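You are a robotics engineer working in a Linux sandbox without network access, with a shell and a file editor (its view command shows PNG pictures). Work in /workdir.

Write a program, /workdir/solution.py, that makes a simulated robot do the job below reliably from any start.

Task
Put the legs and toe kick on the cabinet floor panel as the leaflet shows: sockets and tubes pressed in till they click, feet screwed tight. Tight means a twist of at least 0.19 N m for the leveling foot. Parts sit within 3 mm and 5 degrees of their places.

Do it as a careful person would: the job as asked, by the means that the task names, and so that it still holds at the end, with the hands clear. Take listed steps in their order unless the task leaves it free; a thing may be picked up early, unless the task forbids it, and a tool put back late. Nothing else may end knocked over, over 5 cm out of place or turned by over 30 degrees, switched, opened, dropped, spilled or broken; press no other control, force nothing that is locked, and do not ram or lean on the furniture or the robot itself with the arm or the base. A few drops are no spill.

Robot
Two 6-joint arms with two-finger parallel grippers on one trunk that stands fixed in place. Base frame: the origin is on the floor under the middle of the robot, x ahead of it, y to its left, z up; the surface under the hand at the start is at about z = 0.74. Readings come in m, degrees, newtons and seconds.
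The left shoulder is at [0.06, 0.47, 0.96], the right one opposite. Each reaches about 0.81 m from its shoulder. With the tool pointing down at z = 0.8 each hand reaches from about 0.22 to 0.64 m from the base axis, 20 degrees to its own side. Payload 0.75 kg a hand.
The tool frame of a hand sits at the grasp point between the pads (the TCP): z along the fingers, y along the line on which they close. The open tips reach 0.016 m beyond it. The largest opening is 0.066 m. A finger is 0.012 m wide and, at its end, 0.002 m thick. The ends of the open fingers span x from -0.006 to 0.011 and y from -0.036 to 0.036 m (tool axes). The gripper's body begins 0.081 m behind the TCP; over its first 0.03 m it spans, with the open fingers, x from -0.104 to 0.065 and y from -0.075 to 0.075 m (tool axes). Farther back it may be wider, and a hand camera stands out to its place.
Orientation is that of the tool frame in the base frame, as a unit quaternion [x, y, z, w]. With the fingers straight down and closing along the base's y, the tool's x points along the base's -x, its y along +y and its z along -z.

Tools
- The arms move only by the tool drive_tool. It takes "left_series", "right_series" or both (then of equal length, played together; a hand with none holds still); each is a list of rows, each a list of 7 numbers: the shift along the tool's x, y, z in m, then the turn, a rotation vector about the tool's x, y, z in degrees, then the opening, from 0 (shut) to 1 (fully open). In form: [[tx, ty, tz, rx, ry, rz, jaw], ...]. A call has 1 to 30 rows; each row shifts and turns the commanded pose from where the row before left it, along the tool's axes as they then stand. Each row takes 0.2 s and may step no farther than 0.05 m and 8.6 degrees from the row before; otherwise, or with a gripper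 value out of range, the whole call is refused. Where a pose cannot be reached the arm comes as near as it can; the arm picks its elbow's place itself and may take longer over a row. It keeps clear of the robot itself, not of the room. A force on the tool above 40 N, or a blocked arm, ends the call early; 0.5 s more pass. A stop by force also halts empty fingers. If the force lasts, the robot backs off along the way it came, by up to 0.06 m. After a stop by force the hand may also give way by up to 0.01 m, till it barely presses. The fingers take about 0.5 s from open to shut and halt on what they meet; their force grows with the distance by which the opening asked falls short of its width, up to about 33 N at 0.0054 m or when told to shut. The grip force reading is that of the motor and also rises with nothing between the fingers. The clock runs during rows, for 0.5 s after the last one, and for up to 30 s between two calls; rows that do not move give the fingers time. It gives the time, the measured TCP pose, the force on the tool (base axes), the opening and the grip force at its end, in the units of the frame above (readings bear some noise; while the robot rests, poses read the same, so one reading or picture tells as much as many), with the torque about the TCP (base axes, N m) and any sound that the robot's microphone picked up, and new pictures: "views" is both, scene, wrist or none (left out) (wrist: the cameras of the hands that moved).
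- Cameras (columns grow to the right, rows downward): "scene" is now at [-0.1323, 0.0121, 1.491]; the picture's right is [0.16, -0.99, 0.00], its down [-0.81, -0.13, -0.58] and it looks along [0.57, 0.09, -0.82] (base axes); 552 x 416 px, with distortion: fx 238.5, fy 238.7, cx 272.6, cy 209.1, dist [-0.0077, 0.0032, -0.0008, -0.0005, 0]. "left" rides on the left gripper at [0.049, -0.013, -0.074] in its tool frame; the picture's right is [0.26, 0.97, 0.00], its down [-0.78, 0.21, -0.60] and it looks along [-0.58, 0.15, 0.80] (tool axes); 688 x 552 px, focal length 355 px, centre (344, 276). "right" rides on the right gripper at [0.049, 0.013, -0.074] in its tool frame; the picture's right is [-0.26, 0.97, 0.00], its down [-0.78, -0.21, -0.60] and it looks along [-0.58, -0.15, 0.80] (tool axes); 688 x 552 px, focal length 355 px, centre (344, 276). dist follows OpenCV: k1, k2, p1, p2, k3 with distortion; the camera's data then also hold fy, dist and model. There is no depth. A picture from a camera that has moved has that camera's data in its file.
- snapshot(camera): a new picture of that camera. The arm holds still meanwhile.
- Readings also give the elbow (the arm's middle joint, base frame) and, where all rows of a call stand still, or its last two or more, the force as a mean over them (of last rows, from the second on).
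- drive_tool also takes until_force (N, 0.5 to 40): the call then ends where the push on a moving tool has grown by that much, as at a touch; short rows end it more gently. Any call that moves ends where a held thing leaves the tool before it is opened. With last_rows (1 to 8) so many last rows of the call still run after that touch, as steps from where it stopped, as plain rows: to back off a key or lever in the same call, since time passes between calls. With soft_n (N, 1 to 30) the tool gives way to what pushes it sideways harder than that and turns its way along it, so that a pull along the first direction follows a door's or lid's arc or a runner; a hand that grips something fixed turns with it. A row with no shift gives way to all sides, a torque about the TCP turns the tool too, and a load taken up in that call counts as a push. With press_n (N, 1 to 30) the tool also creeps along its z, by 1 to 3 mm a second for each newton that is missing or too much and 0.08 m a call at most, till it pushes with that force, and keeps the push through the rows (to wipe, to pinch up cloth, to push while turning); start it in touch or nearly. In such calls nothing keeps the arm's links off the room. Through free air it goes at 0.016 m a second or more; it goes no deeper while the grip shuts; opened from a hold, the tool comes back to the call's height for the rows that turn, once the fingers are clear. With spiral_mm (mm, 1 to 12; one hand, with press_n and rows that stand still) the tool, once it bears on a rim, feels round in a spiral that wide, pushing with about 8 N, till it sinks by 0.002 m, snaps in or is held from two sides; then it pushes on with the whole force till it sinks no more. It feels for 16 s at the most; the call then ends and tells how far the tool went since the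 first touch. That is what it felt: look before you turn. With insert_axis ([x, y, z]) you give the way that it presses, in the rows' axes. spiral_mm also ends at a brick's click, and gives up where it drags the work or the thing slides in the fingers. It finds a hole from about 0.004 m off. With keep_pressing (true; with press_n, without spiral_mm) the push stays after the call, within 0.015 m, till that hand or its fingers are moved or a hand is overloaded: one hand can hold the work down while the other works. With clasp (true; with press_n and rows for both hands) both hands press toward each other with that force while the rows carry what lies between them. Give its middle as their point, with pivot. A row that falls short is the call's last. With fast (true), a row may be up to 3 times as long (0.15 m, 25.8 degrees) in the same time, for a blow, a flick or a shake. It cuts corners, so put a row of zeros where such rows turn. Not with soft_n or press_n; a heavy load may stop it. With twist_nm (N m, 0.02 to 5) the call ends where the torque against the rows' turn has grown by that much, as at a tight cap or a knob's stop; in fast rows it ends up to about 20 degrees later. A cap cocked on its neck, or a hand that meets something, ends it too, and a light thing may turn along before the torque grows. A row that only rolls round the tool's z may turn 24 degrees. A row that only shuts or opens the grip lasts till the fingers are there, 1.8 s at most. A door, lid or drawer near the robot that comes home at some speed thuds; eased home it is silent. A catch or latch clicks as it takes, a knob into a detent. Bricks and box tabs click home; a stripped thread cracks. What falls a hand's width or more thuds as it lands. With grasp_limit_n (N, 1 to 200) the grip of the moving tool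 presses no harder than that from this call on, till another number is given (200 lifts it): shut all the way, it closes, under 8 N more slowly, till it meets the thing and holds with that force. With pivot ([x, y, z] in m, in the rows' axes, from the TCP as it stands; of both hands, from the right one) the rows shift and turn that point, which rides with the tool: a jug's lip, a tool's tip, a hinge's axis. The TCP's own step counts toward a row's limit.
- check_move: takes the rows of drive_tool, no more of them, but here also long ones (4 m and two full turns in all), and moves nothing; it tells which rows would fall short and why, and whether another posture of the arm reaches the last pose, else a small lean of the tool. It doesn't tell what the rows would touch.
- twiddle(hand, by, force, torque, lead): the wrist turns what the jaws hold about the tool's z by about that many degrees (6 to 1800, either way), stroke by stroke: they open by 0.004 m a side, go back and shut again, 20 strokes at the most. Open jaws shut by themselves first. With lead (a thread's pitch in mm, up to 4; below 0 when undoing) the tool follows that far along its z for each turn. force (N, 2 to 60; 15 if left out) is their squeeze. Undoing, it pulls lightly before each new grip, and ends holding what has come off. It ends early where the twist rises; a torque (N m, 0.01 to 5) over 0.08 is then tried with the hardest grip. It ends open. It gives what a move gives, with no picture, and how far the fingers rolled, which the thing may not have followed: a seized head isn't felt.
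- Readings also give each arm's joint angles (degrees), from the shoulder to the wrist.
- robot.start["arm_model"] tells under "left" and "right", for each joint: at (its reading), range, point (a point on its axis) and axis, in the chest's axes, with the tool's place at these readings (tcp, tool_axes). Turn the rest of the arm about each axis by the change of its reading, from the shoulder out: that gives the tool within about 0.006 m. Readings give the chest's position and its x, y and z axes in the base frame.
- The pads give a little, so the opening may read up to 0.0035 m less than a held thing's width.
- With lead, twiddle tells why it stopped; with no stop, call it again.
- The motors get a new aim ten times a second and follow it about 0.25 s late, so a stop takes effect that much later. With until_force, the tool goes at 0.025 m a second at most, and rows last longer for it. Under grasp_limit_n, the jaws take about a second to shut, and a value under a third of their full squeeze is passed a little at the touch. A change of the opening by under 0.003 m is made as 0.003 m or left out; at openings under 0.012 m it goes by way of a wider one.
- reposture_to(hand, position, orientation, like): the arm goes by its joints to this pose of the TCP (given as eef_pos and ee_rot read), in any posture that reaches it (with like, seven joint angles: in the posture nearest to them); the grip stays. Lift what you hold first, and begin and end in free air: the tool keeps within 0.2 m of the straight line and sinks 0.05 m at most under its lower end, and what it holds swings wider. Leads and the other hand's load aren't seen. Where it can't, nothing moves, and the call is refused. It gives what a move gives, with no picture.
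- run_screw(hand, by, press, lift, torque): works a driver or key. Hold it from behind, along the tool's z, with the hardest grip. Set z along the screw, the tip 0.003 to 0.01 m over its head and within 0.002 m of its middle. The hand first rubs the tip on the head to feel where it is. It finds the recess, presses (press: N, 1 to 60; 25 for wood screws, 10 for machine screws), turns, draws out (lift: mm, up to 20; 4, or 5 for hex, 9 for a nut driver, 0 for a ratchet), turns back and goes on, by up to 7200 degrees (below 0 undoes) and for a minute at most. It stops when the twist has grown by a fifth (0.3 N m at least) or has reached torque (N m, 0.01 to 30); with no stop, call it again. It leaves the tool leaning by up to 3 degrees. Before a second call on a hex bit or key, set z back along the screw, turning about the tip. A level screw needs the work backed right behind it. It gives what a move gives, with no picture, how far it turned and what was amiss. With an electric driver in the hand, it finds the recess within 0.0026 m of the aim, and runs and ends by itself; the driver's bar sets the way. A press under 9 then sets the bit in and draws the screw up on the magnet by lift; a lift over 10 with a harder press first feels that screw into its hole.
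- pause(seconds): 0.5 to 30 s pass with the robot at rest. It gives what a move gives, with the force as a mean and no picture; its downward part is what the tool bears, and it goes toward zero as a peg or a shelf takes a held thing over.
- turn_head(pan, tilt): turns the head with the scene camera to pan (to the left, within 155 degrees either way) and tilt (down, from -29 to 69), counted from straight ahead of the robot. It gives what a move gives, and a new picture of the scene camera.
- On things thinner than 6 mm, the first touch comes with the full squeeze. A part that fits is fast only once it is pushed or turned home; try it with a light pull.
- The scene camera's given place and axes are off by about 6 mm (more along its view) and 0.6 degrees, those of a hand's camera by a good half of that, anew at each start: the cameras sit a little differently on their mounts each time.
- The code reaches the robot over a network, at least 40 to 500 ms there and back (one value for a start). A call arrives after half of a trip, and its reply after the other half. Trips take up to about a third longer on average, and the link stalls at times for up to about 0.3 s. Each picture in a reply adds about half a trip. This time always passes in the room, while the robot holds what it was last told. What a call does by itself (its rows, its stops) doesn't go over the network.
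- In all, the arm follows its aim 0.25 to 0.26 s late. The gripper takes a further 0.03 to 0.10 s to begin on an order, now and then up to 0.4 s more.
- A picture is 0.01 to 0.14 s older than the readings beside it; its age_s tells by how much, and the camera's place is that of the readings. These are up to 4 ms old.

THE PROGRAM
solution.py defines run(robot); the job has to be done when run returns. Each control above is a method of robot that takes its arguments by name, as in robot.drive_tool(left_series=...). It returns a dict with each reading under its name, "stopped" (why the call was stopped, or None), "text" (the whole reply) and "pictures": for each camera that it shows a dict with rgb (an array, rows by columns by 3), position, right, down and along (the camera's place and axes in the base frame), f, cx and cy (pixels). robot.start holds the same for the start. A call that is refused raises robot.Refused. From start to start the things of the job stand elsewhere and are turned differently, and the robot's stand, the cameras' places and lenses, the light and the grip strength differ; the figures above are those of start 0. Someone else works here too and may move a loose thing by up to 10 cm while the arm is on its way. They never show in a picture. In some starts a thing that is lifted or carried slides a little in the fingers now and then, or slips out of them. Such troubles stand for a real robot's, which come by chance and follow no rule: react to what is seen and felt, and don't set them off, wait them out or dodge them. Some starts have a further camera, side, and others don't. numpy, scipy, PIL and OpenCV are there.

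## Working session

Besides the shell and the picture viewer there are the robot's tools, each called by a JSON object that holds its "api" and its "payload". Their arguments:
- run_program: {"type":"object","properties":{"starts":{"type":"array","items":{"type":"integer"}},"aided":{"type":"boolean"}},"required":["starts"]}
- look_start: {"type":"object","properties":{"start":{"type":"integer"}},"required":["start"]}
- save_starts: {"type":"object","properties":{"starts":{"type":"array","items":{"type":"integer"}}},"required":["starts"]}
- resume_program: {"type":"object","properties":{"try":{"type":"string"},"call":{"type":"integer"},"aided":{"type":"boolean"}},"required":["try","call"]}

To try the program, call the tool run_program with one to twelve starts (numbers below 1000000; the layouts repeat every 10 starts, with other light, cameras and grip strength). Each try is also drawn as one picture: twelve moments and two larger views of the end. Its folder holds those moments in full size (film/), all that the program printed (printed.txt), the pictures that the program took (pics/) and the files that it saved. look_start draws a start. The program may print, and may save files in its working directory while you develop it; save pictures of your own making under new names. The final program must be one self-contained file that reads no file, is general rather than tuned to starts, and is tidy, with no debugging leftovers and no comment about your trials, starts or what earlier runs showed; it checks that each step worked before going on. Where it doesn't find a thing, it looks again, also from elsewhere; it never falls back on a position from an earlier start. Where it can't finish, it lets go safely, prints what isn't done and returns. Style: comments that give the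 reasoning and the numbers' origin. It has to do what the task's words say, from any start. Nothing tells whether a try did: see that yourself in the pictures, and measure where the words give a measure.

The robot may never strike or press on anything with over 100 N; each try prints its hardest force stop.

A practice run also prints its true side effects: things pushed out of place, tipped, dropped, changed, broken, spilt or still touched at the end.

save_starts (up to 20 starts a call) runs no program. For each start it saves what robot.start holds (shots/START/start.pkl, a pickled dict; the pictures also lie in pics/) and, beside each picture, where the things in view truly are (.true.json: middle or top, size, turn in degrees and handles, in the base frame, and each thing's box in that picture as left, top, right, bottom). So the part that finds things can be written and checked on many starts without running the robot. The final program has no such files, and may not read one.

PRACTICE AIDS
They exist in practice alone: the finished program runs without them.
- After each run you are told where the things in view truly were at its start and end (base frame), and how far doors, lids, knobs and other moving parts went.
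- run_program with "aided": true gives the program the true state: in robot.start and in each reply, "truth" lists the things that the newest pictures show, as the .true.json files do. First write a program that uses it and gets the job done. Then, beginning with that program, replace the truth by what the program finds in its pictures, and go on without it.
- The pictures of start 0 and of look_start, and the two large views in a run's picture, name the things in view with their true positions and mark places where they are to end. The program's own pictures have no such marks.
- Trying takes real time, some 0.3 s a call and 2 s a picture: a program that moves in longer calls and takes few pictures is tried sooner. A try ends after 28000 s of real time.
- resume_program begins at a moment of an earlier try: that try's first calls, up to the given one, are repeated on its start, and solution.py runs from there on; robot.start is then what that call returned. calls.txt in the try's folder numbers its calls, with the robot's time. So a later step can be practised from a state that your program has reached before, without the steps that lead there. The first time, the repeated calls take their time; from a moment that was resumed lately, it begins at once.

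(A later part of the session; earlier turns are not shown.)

```bash
cd /workdir && cat src/10_geometry.py src/20_shapes.py src/25_parts.py
```

```text
from dataclasses import dataclass, replace
from functools import lru_cache, reduce

import cv2
import numpy as np
from scipy import ndimage
from scipy.optimize import least_squares
from scipy.spatial import cKDTree
from scipy.spatial.transform import Rotation

MM = 0.001
UP = np.array([0.0, 0.0, 1.0])
TABLE_Z = 0.74
TABLE_EDGE = 0.22       # about where it begins, in x


def trace(*words):
    """Stands in for the development log."""


# ---------------------------------------------------------------------------
# Poses: 4 x 4 matrices, or stacks of them. Lengths in m, angles in degrees.
# ---------------------------------------------------------------------------

def shift(x=0.0, y=0.0, z=0.0):
    x, y, z = np.broadcast_arrays(x, y, z)
    T = np.tile(np.eye(4), x.shape + (1, 1))
    T[..., 0, 3], T[..., 1, 3], T[..., 2, 3] = x, y, z
    return T


def turn(axis, degrees):
    a = np.radians(degrees)
    i, j = {"x": (1, 2), "y": (2, 0), "z": (0, 1)}[axis]
    T = np.tile(np.eye(4), np.shape(a) + (1, 1))
    T[..., i, i] = T[..., j, j] = np.cos(a)
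    T[..., j, i], T[..., i, j] = np.sin(a), -np.sin(a)
    return T


def from_step(step):
    """The pose of a step: a shift and a rotation vector, as in a row."""
    step = np.asarray(step, float)
    T = shift(step[..., 0], step[..., 1], step[..., 2])
    T[..., :3, :3] = Rotation.from_rotvec(step[..., 3:], degrees=True).as_matrix()
    return T


def to_step(T):
    return np.concatenate([T[..., :3, 3], Rotation.from_matrix(T[..., :3, :3]).as_rotvec(degrees=True)], -1)


def inv(T):
    return np.linalg.inv(T)


def apply(T, points):
    return points @ np.swapaxes(T[..., :3, :3], -1, -2) + T[..., None, :3, 3]


def norm(v):
    return np.sqrt(np.einsum("...i,...i", v, v))


def unit(v):
    return v / np.maximum(norm(v), 1e-12)[..., None]


def angle(a, b):
    return np.degrees(np.arccos(np.clip(np.sum(unit(a) * unit(b), -1), -1, 1)))


def heading(v):
    return np.degrees(np.arctan2(v[..., 1], v[..., 0]))


def wrap(degrees, period=360):
    return (degrees + period / 2) % period - period / 2


def at(T):
    """A frame with the origin of T and the base's axes."""
    return shift(T[..., 0, 3], T[..., 1, 3], T[..., 2, 3])


def grid(*axes):
    return np.stack(np.meshgrid(*axes, indexing="ij"), -1).reshape(-1, len(axes))


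def span(half, step):
    n = int(round(half / step))
    return np.arange(-n, n + 1) * step


# ---------------------------------------------------------------------------
# The arms
# ---------------------------------------------------------------------------

# Link lengths, as robot.start["arm_model"] gives them.
UPPER_ARM = (0.06, 0.0, 0.30)
FOREARM = 0.30
HAND = 0.1997
DOWN = turn("y", 180)


class Kinematics:
    """One arm's joints, and where its tool and camera truly are.

    The readings are off by the joints' zero errors, the links' sag, the base's
    seat and the camera's mount. `errors` holds these 21 numbers; they are
    fitted to pictures of the panel at each start."""

    # Their usual sizes: zeros (degrees), sag of joints 2 to 5 (degrees at full
    # lever), base shift (m) and tilt, camera shift (m) and turn.
    SPREAD = np.array([1.0, 0.5, 0.5, 3, 3, 3, 0.2, 0.2, 0.2, 0.2, 0.01, 0.01, 0.001, 0.3, 0.3,
                       0.003, 0.003, 0.004, 0.25, 0.25, 0.25])

    def __init__(self, side, start):
        self.side = side
        model = start["arm_model"][side]
        self.shoulder = np.add(start["chest position"], model["point"][1])
        # The left arm counts its three roll joints the other way round.
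        sign = 1 if side == "right" else -1
        self.signs = np.array([sign, 1, 1, sign, 1, sign])
        self.limits = np.delete(np.array(model["range"]), 2, 0)
        self.errors = np.zeros(21)
        self.mount = inv(self.read_pose(start)) @ camera_pose(start["pictures"][side])

    def read_joints(self, reply):
        return np.delete(reply[self.side + "_joint angles"], 2) * self.signs

    def read_pose(self, reply):
        T = shift(*reply[self.side + "_eef_pos"])
        T[:3, :3] = Rotation.from_quat(reply[self.side + "_ee_rot"]).as_matrix()
        return T

    def links(self, q):
        """The frames of elbow, wrist and tool of a faultless arm."""
        upper = shift(*self.shoulder) @ turn("z", q[..., 0]) @ turn("y", q[..., 1])
        elbow = upper @ shift(*UPPER_ARM) @ turn("y", q[..., 2])
        wrist = elbow @ shift(z=FOREARM) @ turn("z", q[..., 3])
        return elbow, wrist, wrist @ turn("y", q[..., 4]) @ turn("z", q[..., 5]) @ shift(z=HAND)

    def levers(self, q):
        """How strongly the links' weight turns each joint, in lengths of a link."""
        _, wrist, tool = self.links(q)
        weight = np.cross(tool[..., :3, 2], -UP)
        fore = np.sin(np.radians(q[..., 1] + q[..., 2]))
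        return np.stack([0 * fore, np.sin(np.radians(q[..., 1])) + fore, fore, np.sum(weight * wrist[..., :3, 2], -1),
                         np.sum(weight * wrist[..., :3, 1], -1), 0 * fore], -1)

    def jacobian(self, q):
        """Shift (m) and turn (radians) of the tool for a radian of each joint."""
        moved, here = self.links(q + 0.01 * np.eye(6))[2], self.links(q)[2]
        shifts, turns = (moved - here)[:, :3, 3], np.radians(to_step(moved @ inv(here))[:, 3:])
        return np.hstack([shifts, turns]).T / np.radians(0.01)

    def _joint_errors(self, q):
        return self.errors[:6] + self.levers(q) * [0, *self.errors[6:10], 0]

    def _seat(self):
        return shift(*self.shoulder) @ from_step([*self.errors[10:15], 0]) @ shift(*-self.shoulder)

    def tool(self, q):
        """The true pose of the tool at these readings of the joints."""
        return self._seat() @ self.links(q + self._joint_errors(q))[2]

    def tool_at(self, reply):
        """The joints are read to 0.1 degrees; the TCP's reading is finer."""
        q = self.read_joints(reply)
        return shift(*(self.read_pose(reply) - self.links(q)[2])[:3, 3]) @ self.tool(q)

    def camera(self):
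        return from_step(self.errors[15:]) @ self.mount

    def solve(self, T):
        """Joint angles of a faultless arm, elbow up; NaN out of reach."""
        w = T[..., :3, 3] - HAND * T[..., :3, 2] - self.shoulder
        upper, crook = np.hypot(UPPER_ARM[0], UPPER_ARM[2]), np.arctan2(UPPER_ARM[0], UPPER_ARM[2])
        c = (norm(w) ** 2 - upper ** 2 - FOREARM ** 2) / (2 * upper * FOREARM)
        bend = np.arccos(np.where(np.abs(c) < 1, c, np.nan))
        lean = np.arctan2(norm(w[..., :2]), w[..., 2]) - np.arctan2(FOREARM * np.sin(bend), upper + FOREARM * c)
        q1, q2, q3 = heading(w), np.degrees(lean - crook), np.degrees(bend + crook)
        M = turn("y", -q2 - q3) @ turn("z", -q1) @ T
        return np.stack([q1, q2, q3, heading(M[..., :2, 2]), angle(M[..., :3, 2], UP),
                         180 - heading(M[..., 2, :2]) % 360], -1)

    def joints(self, T):
        """The readings of the joints at which the tool truly has the pose T."""
        q = self.solve(inv(self._seat()) @ T)
        return q - self._joint_errors(q - self.errors[:6])

    def slack(self, q):
        """Degrees left to the nearest limit, stretched elbow or straight wrist."""
        low, high = self.limits.T.copy()
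        low[2:5], high[3] = (22, -125, 12), 125
        return np.nan_to_num(np.minimum(q - low, high - q).min(-1), nan=-90)


def camera_pose(picture):
    T = shift(*picture["position"])
    T[:3, :3] = Rotation.from_matrix(np.stack([picture[k] for k in ("right", "down", "along")], 1)).as_matrix()
    return T


# ---------------------------------------------------------------------------
# Shapes: every thing is a few blocks and rings along its own z
# ---------------------------------------------------------------------------

# Colours of faces that look up, in middling light.
WOOD, WHITE, BLUE = (200, 165, 118), (222, 218, 215), (72, 110, 180)
BLACK, HOLE, SLATE = (62, 60, 61), (80, 70, 60), (95, 90, 96)
ORANGE, GREY, RUBBER = (235, 120, 45), (170, 168, 172), (70, 68, 68)


class Block:
    def __init__(self, x, y, z, colour, sides=None):
        """Extents in mm. `sides` are the colours of the x and y faces."""
        self.low, self.high = np.array([x, y, z], float).T * MM
        self.colours = np.array([*(sides or (colour, colour)), colour], float)

    def hit(self, eye, rays):
        """Where rays enter: distance (inf for a miss), normal and colour."""
        rays = np.where(np.abs(rays) < 1e-9, 1e-9, rays)
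        a, b = (self.low - eye) / rays, (self.high - eye) / rays
        near, far = np.minimum(a, b), np.maximum(a, b).min(1)
        face, t = near.argmax(1), near.max(1)
        return np.where((t < far) & (t > 0), t, np.inf), -np.eye(3)[face] * np.sign(rays), self.colours[face]

    def edges(self, eye, step):
        """Points on the edges, and the edges' directions there."""
        for axis in range(3):
            n = int((self.high - self.low)[axis] / step)
            values = [[low, high] for low, high in zip(self.low, self.high)]
            values[axis] = np.linspace(self.low[axis], self.high[axis], n + 2)[1:-1]
            points = grid(*values)
            yield points, np.tile(np.eye(3)[axis], (len(points), 1))

    def distance(self, points):
        return outside(np.maximum(self.low - points, points - self.high))


class Ring:
    def __init__(self, diameter, z, colour, bore=0.0, centre=(0, 0)):
        """Sizes in mm; with no bore it is a cylinder."""
        self.radius, self.bore = diameter * MM / 2, bore * MM / 2
        self.centre = np.array([*centre, 0.0]) * MM
        self.low = self.centre + [-self.radius, -self.radius, z[0] * MM]
        self.high = self.centre + [self.radius, self.radius, z[1] * MM]
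        self.colour = np.array(colour, float)

    def hit(self, eye, rays):
        eye = eye - self.centre
        a, b = np.sum(rays[:, :2] ** 2, 1) + 1e-12, rays[:, :2] @ eye[:2]

        def crossings(radius):
            d = b * b - a * (eye[:2] @ eye[:2] - radius ** 2)
            half = np.where(d > 0, np.sqrt(np.abs(d)), -np.inf)
            return (-b - half) / a, (-b + half) / a

        rise = np.where(np.abs(rays[:, 2]) < 1e-9, 1e-9, rays[:, 2])
        ends = np.sort([(self.low[2] - eye[2]) / rise, (self.high[2] - eye[2]) / rise], 0)
        enter, leave = crossings(self.radius)
        t, wall = np.maximum(enter, ends[0]), (enter > ends[0]) * 1.0
        if self.bore:
            into, out = crossings(self.bore)
            hollow = (into < t) & (t < out)
            t, wall = np.where(hollow, out, t), np.where(hollow, -1.0, wall)
        met = (t < np.minimum(leave, ends[1])) & (t > 0)
        normal = unit((eye + np.where(met, t, 0)[:, None] * rays) * [1, 1, 0]) * wall[:, None]
        normal[:, 2] = (wall == 0) * -np.sign(rise)
        return np.where(met, t, np.inf), normal, np.tile(self.colour, (len(t), 1))

    def edges(self, eye, step):
        for radius in filter(None, (self.radius, self.bore)):
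            a = np.linspace(0, 2 * np.pi, max(8, int(2 * np.pi * radius / step)), endpoint=False)
            out = np.stack([np.cos(a), np.sin(a), 0 * a], 1)
            for z in (self.low[2], self.high[2]):
                yield self.centre + radius * out + z * UP, np.cross(UP, out)
        eye = eye - self.centre
        if norm(eye[:2]) > self.radius:
            z = np.linspace(self.low[2], self.high[2], int((self.high - self.low)[2] / step) + 2)[1:-1]
            for side in (-1, 1):
                a = np.arctan2(eye[1], eye[0]) + side * np.arccos(self.radius / norm(eye[:2]))
                foot = self.centre + self.radius * np.array([np.cos(a), np.sin(a), 0])
                yield foot + z[:, None] * UP, np.tile(UP, (len(z), 1))

    def distance(self, points):
        r, z = norm(points[..., :2] - self.centre[:2]), points[..., 2]
        return outside(np.stack([r - self.radius, np.maximum(self.low[2] - z, z - self.high[2])], -1))


def outside(excess):
    """Signed distance to a shape, from the excess over its bounds along each axis."""
    return norm(np.maximum(excess, 0)) + np.minimum(reduce(np.maximum, excess.T), 0)


@dataclass(eq=False)
class Kind:
    name: str
    solids: list
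    symmetry: int = 360     # degrees about z after which it looks the same; 0 if round
    width: float = 0.0      # between the pads (m)
    holds: tuple = ()       # where the pads meet it: height and the fingertips' lead (mm), and a cost
    rests: tuple = (0,)     # its lean about y (degrees) in each pose in which it can be set down
    tumbles: tuple = ()     # and in those in which it may end after a fall

    def __post_init__(self):
        low, high = np.min([s.low for s in self.solids], 0), np.max([s.high for s in self.solids], 0)
        self.middle, self.radius = (low + high) / 2, norm(high - low) / 2
        self.corners = grid(*zip(low, high))
        self.bulk = [s for s in self.solids if s.high[2] - s.low[2] > MM]      # without the prints
        self.outline = np.concatenate([points for s in self.bulk for points, _ in s.edges(np.array([1.0, 0, 0]), 0.012)])

    def rest(self, rotation):
        """Turned so, with its middle over the origin and its lowest point at z = 0."""
        x, y, _ = apply(rotation, self.middle[None])[0]
        return shift(-x, -y, -apply(rotation, self.outline)[:, 2].min()) @ rotation

    def lies(self, fallen):
        """Its poses at rest, 15 degrees apart where they look different."""
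        return [turn("z", yaw) @ self.rest(turn("y", lean)) for lean in self.rests + self.tumbles * fallen
                for yaw in range(0, 360 if lean % 180 else self.symmetry or 1, 15)]


@dataclass(eq=False)
class Thing:
    kind: Kind
    pose: np.ndarray
    evidence: float = 0.0   # that a tube's ends are the right way round

    @property
    def middle(self):
        return apply(self.pose, self.kind.middle[None])[0]

    def moved(self, T):
        return replace(self, pose=T @ self.pose)

    def settled(self, move, eye):
        """After a move that was seen from `eye`, but still at rest: at the same height and lean."""
        ray = self.moved(move).middle - eye
        middle = eye + ray * (self.middle[2] - eye[2]) / ray[2]
        return self.moved(shift(*middle) @ turn("z", heading(move[:3, 0])) @ shift(*-self.middle))


# The kit, measured in pictures (mm). Each part's frame has z along the leg.
LEGS = [(-66, -135), (-66, 135), (82, -135), (82, 135)]     # the front pair first
PEGS = grid([-19, 19], [-19, 19])
EDGING = (150, 125, 90)
PANEL = Kind("panel", [Block((-130, 130), (-190, 190), (-18, 0), WHITE, sides=(EDGING, EDGING)),
                       Block((-85, -61), (-50, 50), (0, 0.02), BLUE)]
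             + [Ring(9.5, (0, 0.02), HOLE, centre=peg + leg) for leg in LEGS for peg in PEGS])
SOCKET = Kind("socket", [Block((-27.7, 27.7), (-27.7, 27.7), (10, 15), BLACK), Ring(41.6, (15, 38.8), BLACK, bore=32.7)]
              + [Ring(9, (0, 10), BLACK, centre=peg) for peg in PEGS],
              symmetry=90, width=0.042, holds=[(28, 10, 0)], tumbles=(67, 106))
TUBE = Kind("tube", [Ring(31.6, (0, 61), BLACK), Ring(31.6, (61, 85), BLACK, bore=25)],
            symmetry=0, width=0.032, holds=[(62, 12, 0), (42, 12, 0.5), (23, 12, 1), (42, 4, 4)], rests=(0, 90))
CLIP = Kind("clip", [Ring(44, (0, 14.2), ORANGE, bore=33.4), Block((-34, -20), (-7.2, 7.2), (0, 5), ORANGE),
                     Block((-37.5, -34), (-7, 7), (0, 32.3), ORANGE)],
            width=0.044, holds=[(9, 6, 0)])
FOOT = Kind("foot", [Ring(51, (20, 34), GREY), Ring(23.5, (0, 20), (120, 120, 122)),
                     Ring(43.3, (34, 34.02), RUBBER, bore=37.5)],
            symmetry=0, width=0.052, holds=[(27, 11, 0)], tumbles=(55.5, 90))
BOARD = Kind("board", [Block((-8, 8), (-190, 190), (0, 98), WOOD, sides=(SLATE, WOOD))] + [
    block for y in (-135, 135) for block in (Block((14.8, 17.2), (y - 12.9, y + 12.9), (39, 62), ORANGE),
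                                             Block((8, 14.8), (y - 12.9, y - 9.6), (39, 62), ORANGE),
                                             Block((8, 14.8), (y + 9.6, y + 12.9), (39, 62), ORANGE))],
    width=0.016, holds=[(72, 12, 0), (82, 10, 1)])
PANEL_Z = TABLE_Z + 0.018
```

```bash
cd /workdir && cat src/30_vision.py src/40_arm.py
```

```text
# ---------------------------------------------------------------------------
# Seeing: shapes are fitted to the edges in a picture
# ---------------------------------------------------------------------------

GAMMA = 2.2


class View:
    """A picture with the pose of its camera. `hidden` marks the fingers."""

    def __init__(self, picture, pose):
        # Lenses blur the light, not the coded values: edges lie true in the former.
        self.light = cv2.GaussianBlur((picture["rgb"].astype(np.float32) / 255) ** GAMMA, (0, 0), 0.6)
        self.rgb = 255 * self.light ** (1 / GAMMA)
        self.pose = pose
        self.focal = np.array([picture["f"], picture.get("fy", picture["f"])])
        self.centre = np.array([picture["cx"], picture["cy"]]) - 0.5
        self.lens = picture.get("dist")
        self.hidden = np.zeros(self.rgb.shape[:2], bool)
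        self.blurred = lru_cache(lambda blur: cv2.GaussianBlur(self.rgb, (0, 0), blur))

    @property
    def eye(self):
        return self.pose[:3, 3]

    def project(self, points):
        """Pixels of points; those behind or far beside the camera land outside."""
        local = (points - self.eye) @ self.pose[:3, :3]
        xy = local[..., :2] / np.maximum(local[..., 2:], 1e-4)
        if self.lens is not None:
            k1, k2, p1, p2, k3 = self.lens
            x, y = np.clip(xy[..., 0], -2, 2), np.clip(xy[..., 1], -2, 2)
            r = x * x + y * y
            xy = xy * (1 + r * (k1 + r * (k2 + r * k3)))[..., None] + np.stack(
                [2 * p1 * x * y + p2 * (r + 2 * x * x), p1 * (r + 2 * y * y) + 2 * p2 * x * y], -1)
        return xy * self.focal + self.centre

    def shows(self, pixels, border=4):
        height, width = self.hidden.shape
        inside = np.all((pixels > border) & (pixels < [width - 1 - border, height - 1 - border]), -1)
        return inside & ~lookup(self.hidden, pixels)


def lookup(image, pixels):
    u = np.clip(pixels[..., 0] + 0.5, 0, image.shape[1] - 1).astype(int)
    v = np.clip(pixels[..., 1] + 0.5, 0, image.shape[0] - 1).astype(int)
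    return image[v, u]


def cast(eye, rays, things):
    """What unit rays meet first: distance, colour and index of the thing (-1: the table)."""
    depth = np.full(len(rays), np.inf)
    colour, owner = np.tile(np.array(WOOD, float), (len(rays), 1)), np.full(len(rays), -1)
    for index, thing in enumerate(things):
        near = np.nonzero(norm(np.cross(rays, thing.middle - eye)) < thing.kind.radius)[0]
        if not len(near):
            continue
        R = thing.pose[:3, :3]
        local_eye, local_rays = (eye - thing.pose[:3, 3]) @ R, rays[near] @ R
        for solid in thing.kind.solids:
            t, normal, paint = solid.hit(local_eye, local_rays)
            first = t < depth[near]
            # The light comes from above: walls are about 0.6 times as bright as tops.
            shade = 0.6 + 0.4 * np.maximum(normal[first] @ R[2], -0.3)
            depth[near[first]], colour[near[first]], owner[near[first]] = t[first], paint[first] * shade[:, None], index
    return depth, colour, owner


@dataclass
class Edges:
    """Points on the edges that a view should show."""
    points: np.ndarray
    normals: np.ndarray     # across the edge, in the picture
    change: np.ndarray      # of the colour along the normal
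    either: np.ndarray      # where only its size counts, not its sense

    def match(self, changes):
        """Seen changes of the colour (last but one axis: the points), as shares of the expected ones."""
        return np.where(self.either, 0.8 * norm(changes), np.sum(changes * unit(self.change), -1)) / norm(self.change)

    @property
    def trust(self):
        """Faint edges, as between two black faces, come and go with the light."""
        return np.clip(norm(self.change) / 130, 0, 1) ** 1.5


def expected_edges(view, things, others=(), spacing=3.0):
    """The visible edges of `things`, about `spacing` pixels apart."""
    pieces = []
    for thing in things:
        eye = apply(inv(thing.pose), view.eye[None])[0]
        step = spacing * norm(thing.middle - view.eye) / view.focal[0]
        pieces += [(apply(thing.pose, points), along @ thing.pose[:3, :3].T)
                   for solid in thing.kind.solids for points, along in solid.edges(eye, step)]
    points, along = map(np.concatenate, zip(*pieces))
    keep = view.shows(view.project(points))
    points, along = points[keep], along[keep]
    rays, reach = unit(points - view.eye), norm(points - view.eye)
    across = unit(np.cross(rays, along)) * 0.8 / view.focal[0]
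    depth, colour, owner = cast(view.eye, unit(np.concatenate([rays, rays + across, rays - across])), [*things, *others])
    depth, colour, owner = depth.reshape(3, -1), colour.reshape(3, -1, 3), owner.reshape(3, -1)
    pixels = view.project(points)
    tangents = unit(view.project(points + 1e-4 * along) - pixels)
    normals = tangents[:, ::-1] * [1, -1]
    normals *= np.sign(np.sum(normals * (view.project(points + across * reach[:, None]) - pixels), 1))[:, None]
    # Close under a thing, its shadow takes about half of the table's light.
    colour *= np.where(owner < 0, np.clip(0.55 + (points[:, 2] - TABLE_Z) / 0.05, 0.55, 1), 1)[..., None]
    change = colour[1] - colour[2]
    # Two faces of one colour differ by their light alone, which the hand's shadow may even out.
    plain = (owner[1] == owner[2]) & (norm(unit(colour[1]) - unit(colour[2])) < 1e-3)
    change[plain] = unit(change[plain]) * np.minimum(norm(change[plain]), 55)[:, None]
    # Orange and grey may be lighter or darker than the wood behind them. And short
    # of the table's edge there is the robot's stand, which is as dark as the parts.
    orange, grey = ((angle(colour[1:], np.array(paint)) < 0.01).any(0) for paint in (ORANGE, GREY))
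    ground = view.eye[0] + rays[:, 0] * (TABLE_Z - view.eye[2]) / np.minimum(rays[:, 2], -0.01)
    either = (owner[1:] < 0).any(0) & (orange | grey | (ground < TABLE_EDGE))
    change[either] = unit(change[either]) * np.where(orange[either], 130, 80)[:, None]
    keep = (depth[0] > reach - 0.0004) & (norm(change) > 20) & (norm(np.cross(rays, along)) > 0.25)
    # A block's hidden and seen edges may coincide in the picture: keep one of them.
    keep[keep] &= np.isin(np.arange(keep.sum()), np.unique(np.round(pixels[keep]), axis=0, return_index=True)[1])
    return Edges(points[keep], normals[keep], change[keep], either[keep])


def find_edges(view, edges, scale):
    """For each point, how far along its normal the picture has such an edge (NaN: none)."""
    if not len(edges.points):
        return np.zeros(0)
    offsets = span(2 * scale + 2, 0.5)
    pixels = view.project(edges.points)[:, None] + offsets[:, None] * edges.normals[:, None]
    sideways = edges.normals[:, None, ::-1] * [1, -1]
    light = sum(cv2.remap(view.light, (pixels + k * sideways).astype(np.float32), None, cv2.INTER_LINEAR,
                          borderMode=cv2.BORDER_REPLICATE) for k in (-1.2, 0, 1.2)) / 3

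    def rise(profile):
        """Over 2 pixels."""
        return edges.match(np.swapaxes(profile[:, 4:] - profile[:, :-4], 0, 1)).T

    steep, strength, offsets = rise(light), rise(255 * light ** (1 / GAMMA))[:, 1:-1], offsets[3:-3]
    left, mid, right = steep[:, :-2], steep[:, 1:-1], steep[:, 2:]
    peak = (mid > left) & (mid >= right) & (strength > 0.1) & ~lookup(view.hidden, pixels[:, 3:-3])
    merit = peak * np.minimum(strength, 0.6) * np.exp(-0.5 * (offsets / scale) ** 2)
    best = np.arange(len(merit)), merit.argmax(1)
    fine = 0.25 * (left[best] - right[best]) / np.minimum(left[best] - 2 * mid[best] + right[best], -1e-12)
    return np.where(merit[best] > 0, offsets[best[1]] + fine, np.nan)


@dataclass
class Fit:
    move: np.ndarray        # takes the things to where they are seen
    found: float            # edge points that the pictures confirm, weighed by their trust
    sought: float
    spread: np.ndarray      # standard errors, along and about the frame's axes

    @property
    def share(self):
        return self.found / max(self.sought, 1)

    @property
    def merit(self):
        return self.found - 0.7 * (self.sought - self.found)


def fit(views, things, others, frame, sigma, scales=(4, 2, 1.2), start=np.eye(4)):
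    """Move `things` as one body so that their edges meet those in the views.

    `sigma` tells how far they may be off along and about the axes of `frame`;
    `scales` are the search widths of the rounds, in pixels."""
    sigma = np.asarray(sigma, float)
    step = to_step(inv(frame) @ start @ frame)
    for scale in scales:
        here = frame @ from_step(step)
        moved = [thing.moved(here @ inv(frame)) for thing in things]
        slopes, gaps, trusts = [], [], []
        for view in views:
            edges = expected_edges(view, moved, others)
            pixels = view.project(edges.points)
            pull = np.stack([np.sum((view.project(edges.points + 1e-5 * axis) - pixels) * edges.normals, 1)
                             for axis in frame[:3, :3].T], 1) / 1e-5
            lever = (edges.points - here[:3, 3]) @ frame[:3, :3]
            slopes.append(np.hstack([pull, np.radians(np.cross(lever, pull))]))
            gaps.append(find_edges(view, edges, scale))
            trusts.append(edges.trust)
        gap, trust = np.concatenate(gaps), np.concatenate(trusts)
        seen = ~np.isnan(gap)
        J, gap = np.concatenate(slopes)[seen] * sigma, gap[seen]
        change = np.zeros(6)
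        for width in np.array([2, 1, 0.6, 0.4, 0.4]) * scale:
            # Neighbouring points err together, so each counts as good to a pixel only.
            weight = trust[seen] * (1 + ((gap - J @ change) / width) ** 2) ** -2 / max(1, scale / 2) ** 2
            information = J.T @ (J * weight[:, None]) + np.eye(6)
            change = np.linalg.solve(information, J.T @ (gap * weight) - step / sigma)
        step = step + change * sigma
    return Fit(frame @ from_step(step) @ inv(frame), trust[seen] @ (np.abs(gap - J @ change) < scale * 0.8), trust.sum(),
               np.sqrt(np.diag(inv(information))) * sigma)


def best_moves(view, things, others, moves, blur, count):
    """Those of many small moves that lay the things' edges best on the picture's, and how well."""
    edges = expected_edges(view, things, others, spacing=2 * blur)
    if not len(edges.points):
        return moves[:1], [0.0]
    smooth = view.blurred(blur)
    pixels = view.project(apply(moves, edges.points))
    step = blur * edges.normals
    rise = edges.match(lookup(smooth, pixels + step) - lookup(smooth, pixels - step))
    merit = (np.clip(rise, -0.4, 0.4) - 0.12) * view.shows(pixels) @ edges.trust
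    chosen = []
    for index in np.argsort(-merit)[:300]:
        if all(norm(pixels[index] - pixels[other]).mean() > 2 * blur for other in chosen):
            chosen.append(index)
        if len(chosen) == count:
            break
    return moves[chosen], merit[chosen]


def search(views, things, others, frame, sigma, steps, blur=3.0, count=3):
    """Like fit, from the best of many steps of `frame` in the first view."""
    moves, _ = best_moves(views[0], things, others, frame @ from_step(steps) @ inv(frame), blur, count)
    return max((fit(views, things, others, frame, sigma, (2 * blur, blur, 2, 1.2), move) for move in moves),
               key=lambda result: result.merit)


# ---------------------------------------------------------------------------
# Moving an arm
# ---------------------------------------------------------------------------

OPEN = 0.066
TIP = 0.016             # the fingertips' reach beyond the TCP
BACK_OFF = 0.06         # a hand looks at a part from this far before it takes it
PAD_X = 0.003           # the middle of the pads along the tool's x
# A finger's sections in the tool's frame, from pictures: z, least and most x, thickness (mm).
FINGER = np.array([(16, -1, 7, 2), (0, -6, 13, 7), (-30, -16, 23, 19), (-48, -21, 31, 22),
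                   (-62, -21, 27, 25), (-81, -16, 20, 28)]) * MM

# The servos, fitted to their commands, readings and forces. Friction keeps a joint
# PLAY degrees short of its command, and LOADED_PLAY more at a full lever, where it
# also sinks by SAG. It pushes with STIFFNESS N m for each degree that it is held back.
PLAY = np.array([0.17, 0.1, 0.22, 0.1, 0.08, 0.25])
LOADED_PLAY = np.array([0, 0.4, 0.2, 0, 0.05, 0])
SAG = np.array([0, 0.75, 0.45, 0.5, 0.55, 0])
STIFFNESS = np.array([1.0, 3.8, 3.7, 0.75, 1.4, 0.47])

# How well one picture of the panel fixes the camera (m, degrees).
SIGHTING_SPREAD = np.array([0.0004] * 3 + [0.07] * 3)


def finger_corners(gap, sections=FINGER):
    """Indexed by finger, section and corner."""
    return np.array([[[(x, side * (gap / 2 + y), z) for x in (low, high) for y in (0, thickness)]
                      for z, low, high, thickness in sections] for side in (-1, 1)])


class Link:
    """The robot, with its newest readings and what it has heard."""

    def __init__(self, robot):
        self.robot = robot
        self.readings = dict(robot.start)
        self.heard = ""

    def call(self, control, **arguments):
        reply = getattr(self.robot, control)(**arguments)
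        self.readings.update(reply)
        self.heard += f" {reply.get('heard', '')}"
        return reply


class Arm(Kinematics):
    def __init__(self, side, link):
        super().__init__(side, link.readings)
        self.link = link
        self.opening = OPEN
        self.shunned = []       # postures in which the present step has gone wrong
        self.load = None        # the held thing, posed in the tool's frame
        self.rebase(self.read_pose(link.readings))

    def rebase(self, aim):
        self.aim = aim              # the commanded pose, as the robot reckons it
        self.play = np.zeros(6)     # where each joint stands within its friction band
        self.checks = 0             # free moves that have confirmed the aim since

    def band(self, q):
        return PLAY + LOADED_PLAY * np.abs(self.levers(q))

    def qualms(self, q):
        """A cost for postures like the shunned ones, so that a step is tried anew in another way."""
        return sum(4 * np.exp(-(norm(np.nan_to_num(q - other)) / 25) ** 2) for other in self.shunned)

    def confirm_aim(self):
        """After a stop or a press the robot's aim is known only roughly; in free air the readings tell it."""
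        self.checks += 1
        q = self.q
        told = self.links(q - SAG * self.levers(q) + self.play)[2]
        self.aim = self.aim @ from_step(to_step(inv(self.aim) @ told) * max(1 / self.checks, 0.25))

    @property
    def here(self):
        return self.tool_at(self.link.readings)

    @property
    def q(self):
        q = self.solve(self.read_pose(self.link.readings))
        return q if np.isfinite(q).all() else self.read_joints(self.link.readings)

    @property
    def gap(self):
        return self.link.readings[self.side + "_finger_gap"]

    @property
    def force(self):
        return np.array(self.link.readings[self.side + "_ft_force"])

    @property
    def holds(self):
        """The pads give, so the gap reads up to 3.5 mm under the load's width."""
        return self.load is not None and -0.006 < self.gap - self.load.kind.width < 0.003

    @property
    def held(self):
        return self.load.moved(self.here)

    def command(self, joints, rest=1, **options):
        """Play a series of commanded joint angles. Returns why it stopped early, or None."""
        aims = np.concatenate([[self.aim], self.links(np.reshape(joints, (-1, 6)))[2]])
        aims = np.concatenate([aims, np.repeat(aims[-1:], rest, 0)])
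        commanded = self.solve(aims)
        for change, band in zip(np.nan_to_num(np.diff(commanded, axis=0)), np.nan_to_num(self.band(commanded[1:]))):
            self.play = np.clip(self.play + change, -band, band)
        rows = [[*map(float, step), self.opening / OPEN] for step in np.round(to_step(inv(aims[:-1]) @ aims[1:]), 7) + 0.0]
        for first in range(0, len(rows), 30):
            reply = self.link.call("drive_tool", **{self.side + "_series": rows[first:first + 30]}, **options)
            stopped = reply["stopped"] or next((reply[key] for key in reply if "out of reach" in key), None)
            if stopped or "press_n" in options:
                self.rebase(self.read_pose(reply))
                return stopped
        self.aim = aims[-1]
        return None

    def _rows(self, corners, stride):
        """Straight lines in the joints' space, cut into rows of at most `stride` m and 8.3 degrees.

        The force is reckoned from the motors, so speeding up reads as a push, the more so
        with the elbow stretched. Rows are therefore shorter there, and at the start."""
        path, shares, way = [], np.linspace(0, 1, 41), 0.0
        for a, b in zip(corners[:-1], corners[1:]):
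            q = a + shares[:, None] * (b - a)
            poses = self.links(q)[2]
            steps = to_step(inv(poses[:-1]) @ poses[1:])
            ways = way + np.cumsum(norm(steps[:, :3]))
            longest = np.minimum(np.clip(0.0009 * (q[1:, 2] - 15), 0.012, 0.04), np.minimum(0.012 + 0.6 * ways, stride))
            bends = np.abs(np.diff(q[:, 2])) / np.maximum(0.15 * (q[1:, 2] - 11), 1)
            rows = np.cumsum([0, *np.max([norm(steps[:, :3]) / longest, norm(steps[:, 3:]) / 8.3, bends], 0) + 1e-9])
            path += list(a + np.interp(np.linspace(0, rows[-1], int(rows[-1]) + 2)[1:], rows, shares)[:, None] * (b - a))
            way = ways[-1]

    def _commanded(self):
        joints = self.solve(self.aim)
        return joints if np.isfinite(joints).all() else self.q

    def move(self, waypoints, stride=0.04, exact=False, **options):
        """Bring the joints' readings through the waypoints, allowing for sag and friction.

        With `exact`, the present difference from the servo model is carried along."""
        corners = np.array([self.q, *waypoints])
        start = self._commanded()
        offset = (start - self.q + SAG * self.levers(self.q) - self.play) * exact
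        commands, play = [start], self.play
        for a, b in zip(corners[:-1], corners[1:]):
            # A joint is left alone if its move would shift the tool by under 0.4 mm.
            play = np.where(np.abs(b - a) > [0.04, 0.04, 0.06, 0.15, 0.1, 0.3], np.sign(b - a) * self.band(b), play)
            # The friction band is crossed first, so that all joints set off together.
            commands += [q + offset - SAG * self.levers(q) + play for q in (a, b)[len(commands) > 1 or not exact:]]
        return self.command(self._rows(np.array(commands), stride), **options)

    def follow(self, poses, stride=0.012, **options):
        """Take the tool through poses that begin where it is."""
        path = self.joints(poses)
        if not np.all(self.slack(path) > -8):
            return "out of reach"
        return self.move(path[1:] - path[0] + self.q, stride, **options)

    def slide(self, T, stride=0.012, **options):
        """Move the tool in a straight line to T."""
        here = self.here
        step = to_step(inv(here) @ T)
        shares = np.linspace(0, 1, int(max(norm(step[:3]) / 0.03, norm(step[3:]) / 10)) + 2)
        return self.follow(here @ from_step(shares[:, None] * step), stride, **options)

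    def back_off(self, distance=BACK_OFF):
        """Draw back along the fingers, as far as the arm reaches."""
        poses = self.here @ shift(z=-np.linspace(0, distance, 7))
        reached = np.cumprod(self.slack(self.joints(poses)) > -7).sum()
        return self.slide(poses[max(reached, 3) - 1], 0.02)

    def roll(self, degrees, **options):
        """Turn the last joint alone; such rows may be 24 degrees long."""
        count = int(abs(degrees) / 23.5) + 1
        return self.command(np.linspace(0, 1, count + 1)[1:, None] * [0, 0, 0, 0, 0, degrees] + self._commanded(), **options)

    def settle(self, T, tolerance=0.0008, tries=3):
        """Slide to T, and correct until the readings agree."""
        for _ in range(tries):
            stopped = self.slide(T, exact=True)
            miss = to_step(inv(T) @ self.here)
            if stopped or (norm(miss[:3]) < tolerance and norm(miss[3:]) < 0.6):
                return stopped
        return None

    def descend(self, T, tolerance=0.0009):
        """Come down to within 3 mm over T, exactly in line with it.

        The joints keep moving one way, so their friction stays the same and the corrections hold."""
        for _ in range(6):
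            for height in (0.016, 0.009, 0.004, 0.001):
                stopped = self.slide(shift(z=height) @ T, exact=True, rest=2)
                miss = (self.here - T)[:3, 3]
                if stopped or miss[2] < 0.003:
                    break
            stopped = stopped or self.push(0 * UP)
            trace("descend", mm(inv(at(T)) @ at(self.here)), self.force)
            miss = (self.here - T)[:3, 3]
            if stopped or (norm(miss[:2]) < tolerance and miss[2] > -0.004):
                break
            tolerance *= 1.3
        return stopped

    def push(self, forces, rest=2):
        """Lean on what the tool touches with a force (base axes), or with a series of them.

        Sending the tool straight on would push sideways as well, because the
        arm is stiffer in some directions than in others."""
        q = self.q
        bends = np.atleast_2d(forces) @ self.jacobian(q)[:3] / STIFFNESS
        targets = q - SAG * self.levers(q) + bends + np.clip(bends, -self.band(q), self.band(q))
        return self.command([*self._rows(np.array([self._commanded(), targets[0]]), 0.006), *targets[1:]], rest=rest)

    def grip(self, opening, rest=2, **options):
        self.opening = min(opening, OPEN)
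        return self.command([], rest=rest, **options)

    def look(self):
        picture = self.link.call("snapshot", camera=self.side)["pictures"][self.side]
        view = View(picture, self.here @ self.camera())
        hidden = view.hidden.astype(np.uint8)
        for finger in view.project(apply(self.here, finger_corners(self.gap)[:, :-1])):
            for pair in zip(finger[:-1], finger[1:]):
                cv2.fillConvexPoly(hidden, cv2.convexHull(np.concatenate(pair).clip(-9999, 9999).astype(np.int32)), 1)
        view.hidden = cv2.dilate(hidden, np.ones((9, 9))) > 0
        return view

    def calibrate(self, sightings):
        """Fit the errors to pairs of a reply and the camera's true pose."""
        q = np.array([self.read_joints(reply) for reply, _ in sightings])
        fine = at(np.array([self.read_pose(reply) for reply, _ in sightings])) @ inv(at(self.links(q)[2]))
        truth = inv(np.array([pose for _, pose in sightings]))

        def residuals(x):
            self.errors = x * self.SPREAD
            misses = to_step(truth @ fine @ self.tool(q) @ self.camera()) / SIGHTING_SPREAD
            return np.concatenate([misses.ravel() / np.sqrt(1 + (misses.ravel() / 4) ** 2) ** 0.5, x])

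        x = least_squares(residuals, self.errors / self.SPREAD, method="lm").x
        return np.abs(residuals(x)[:-21]).reshape(-1, 6).max(1)
```

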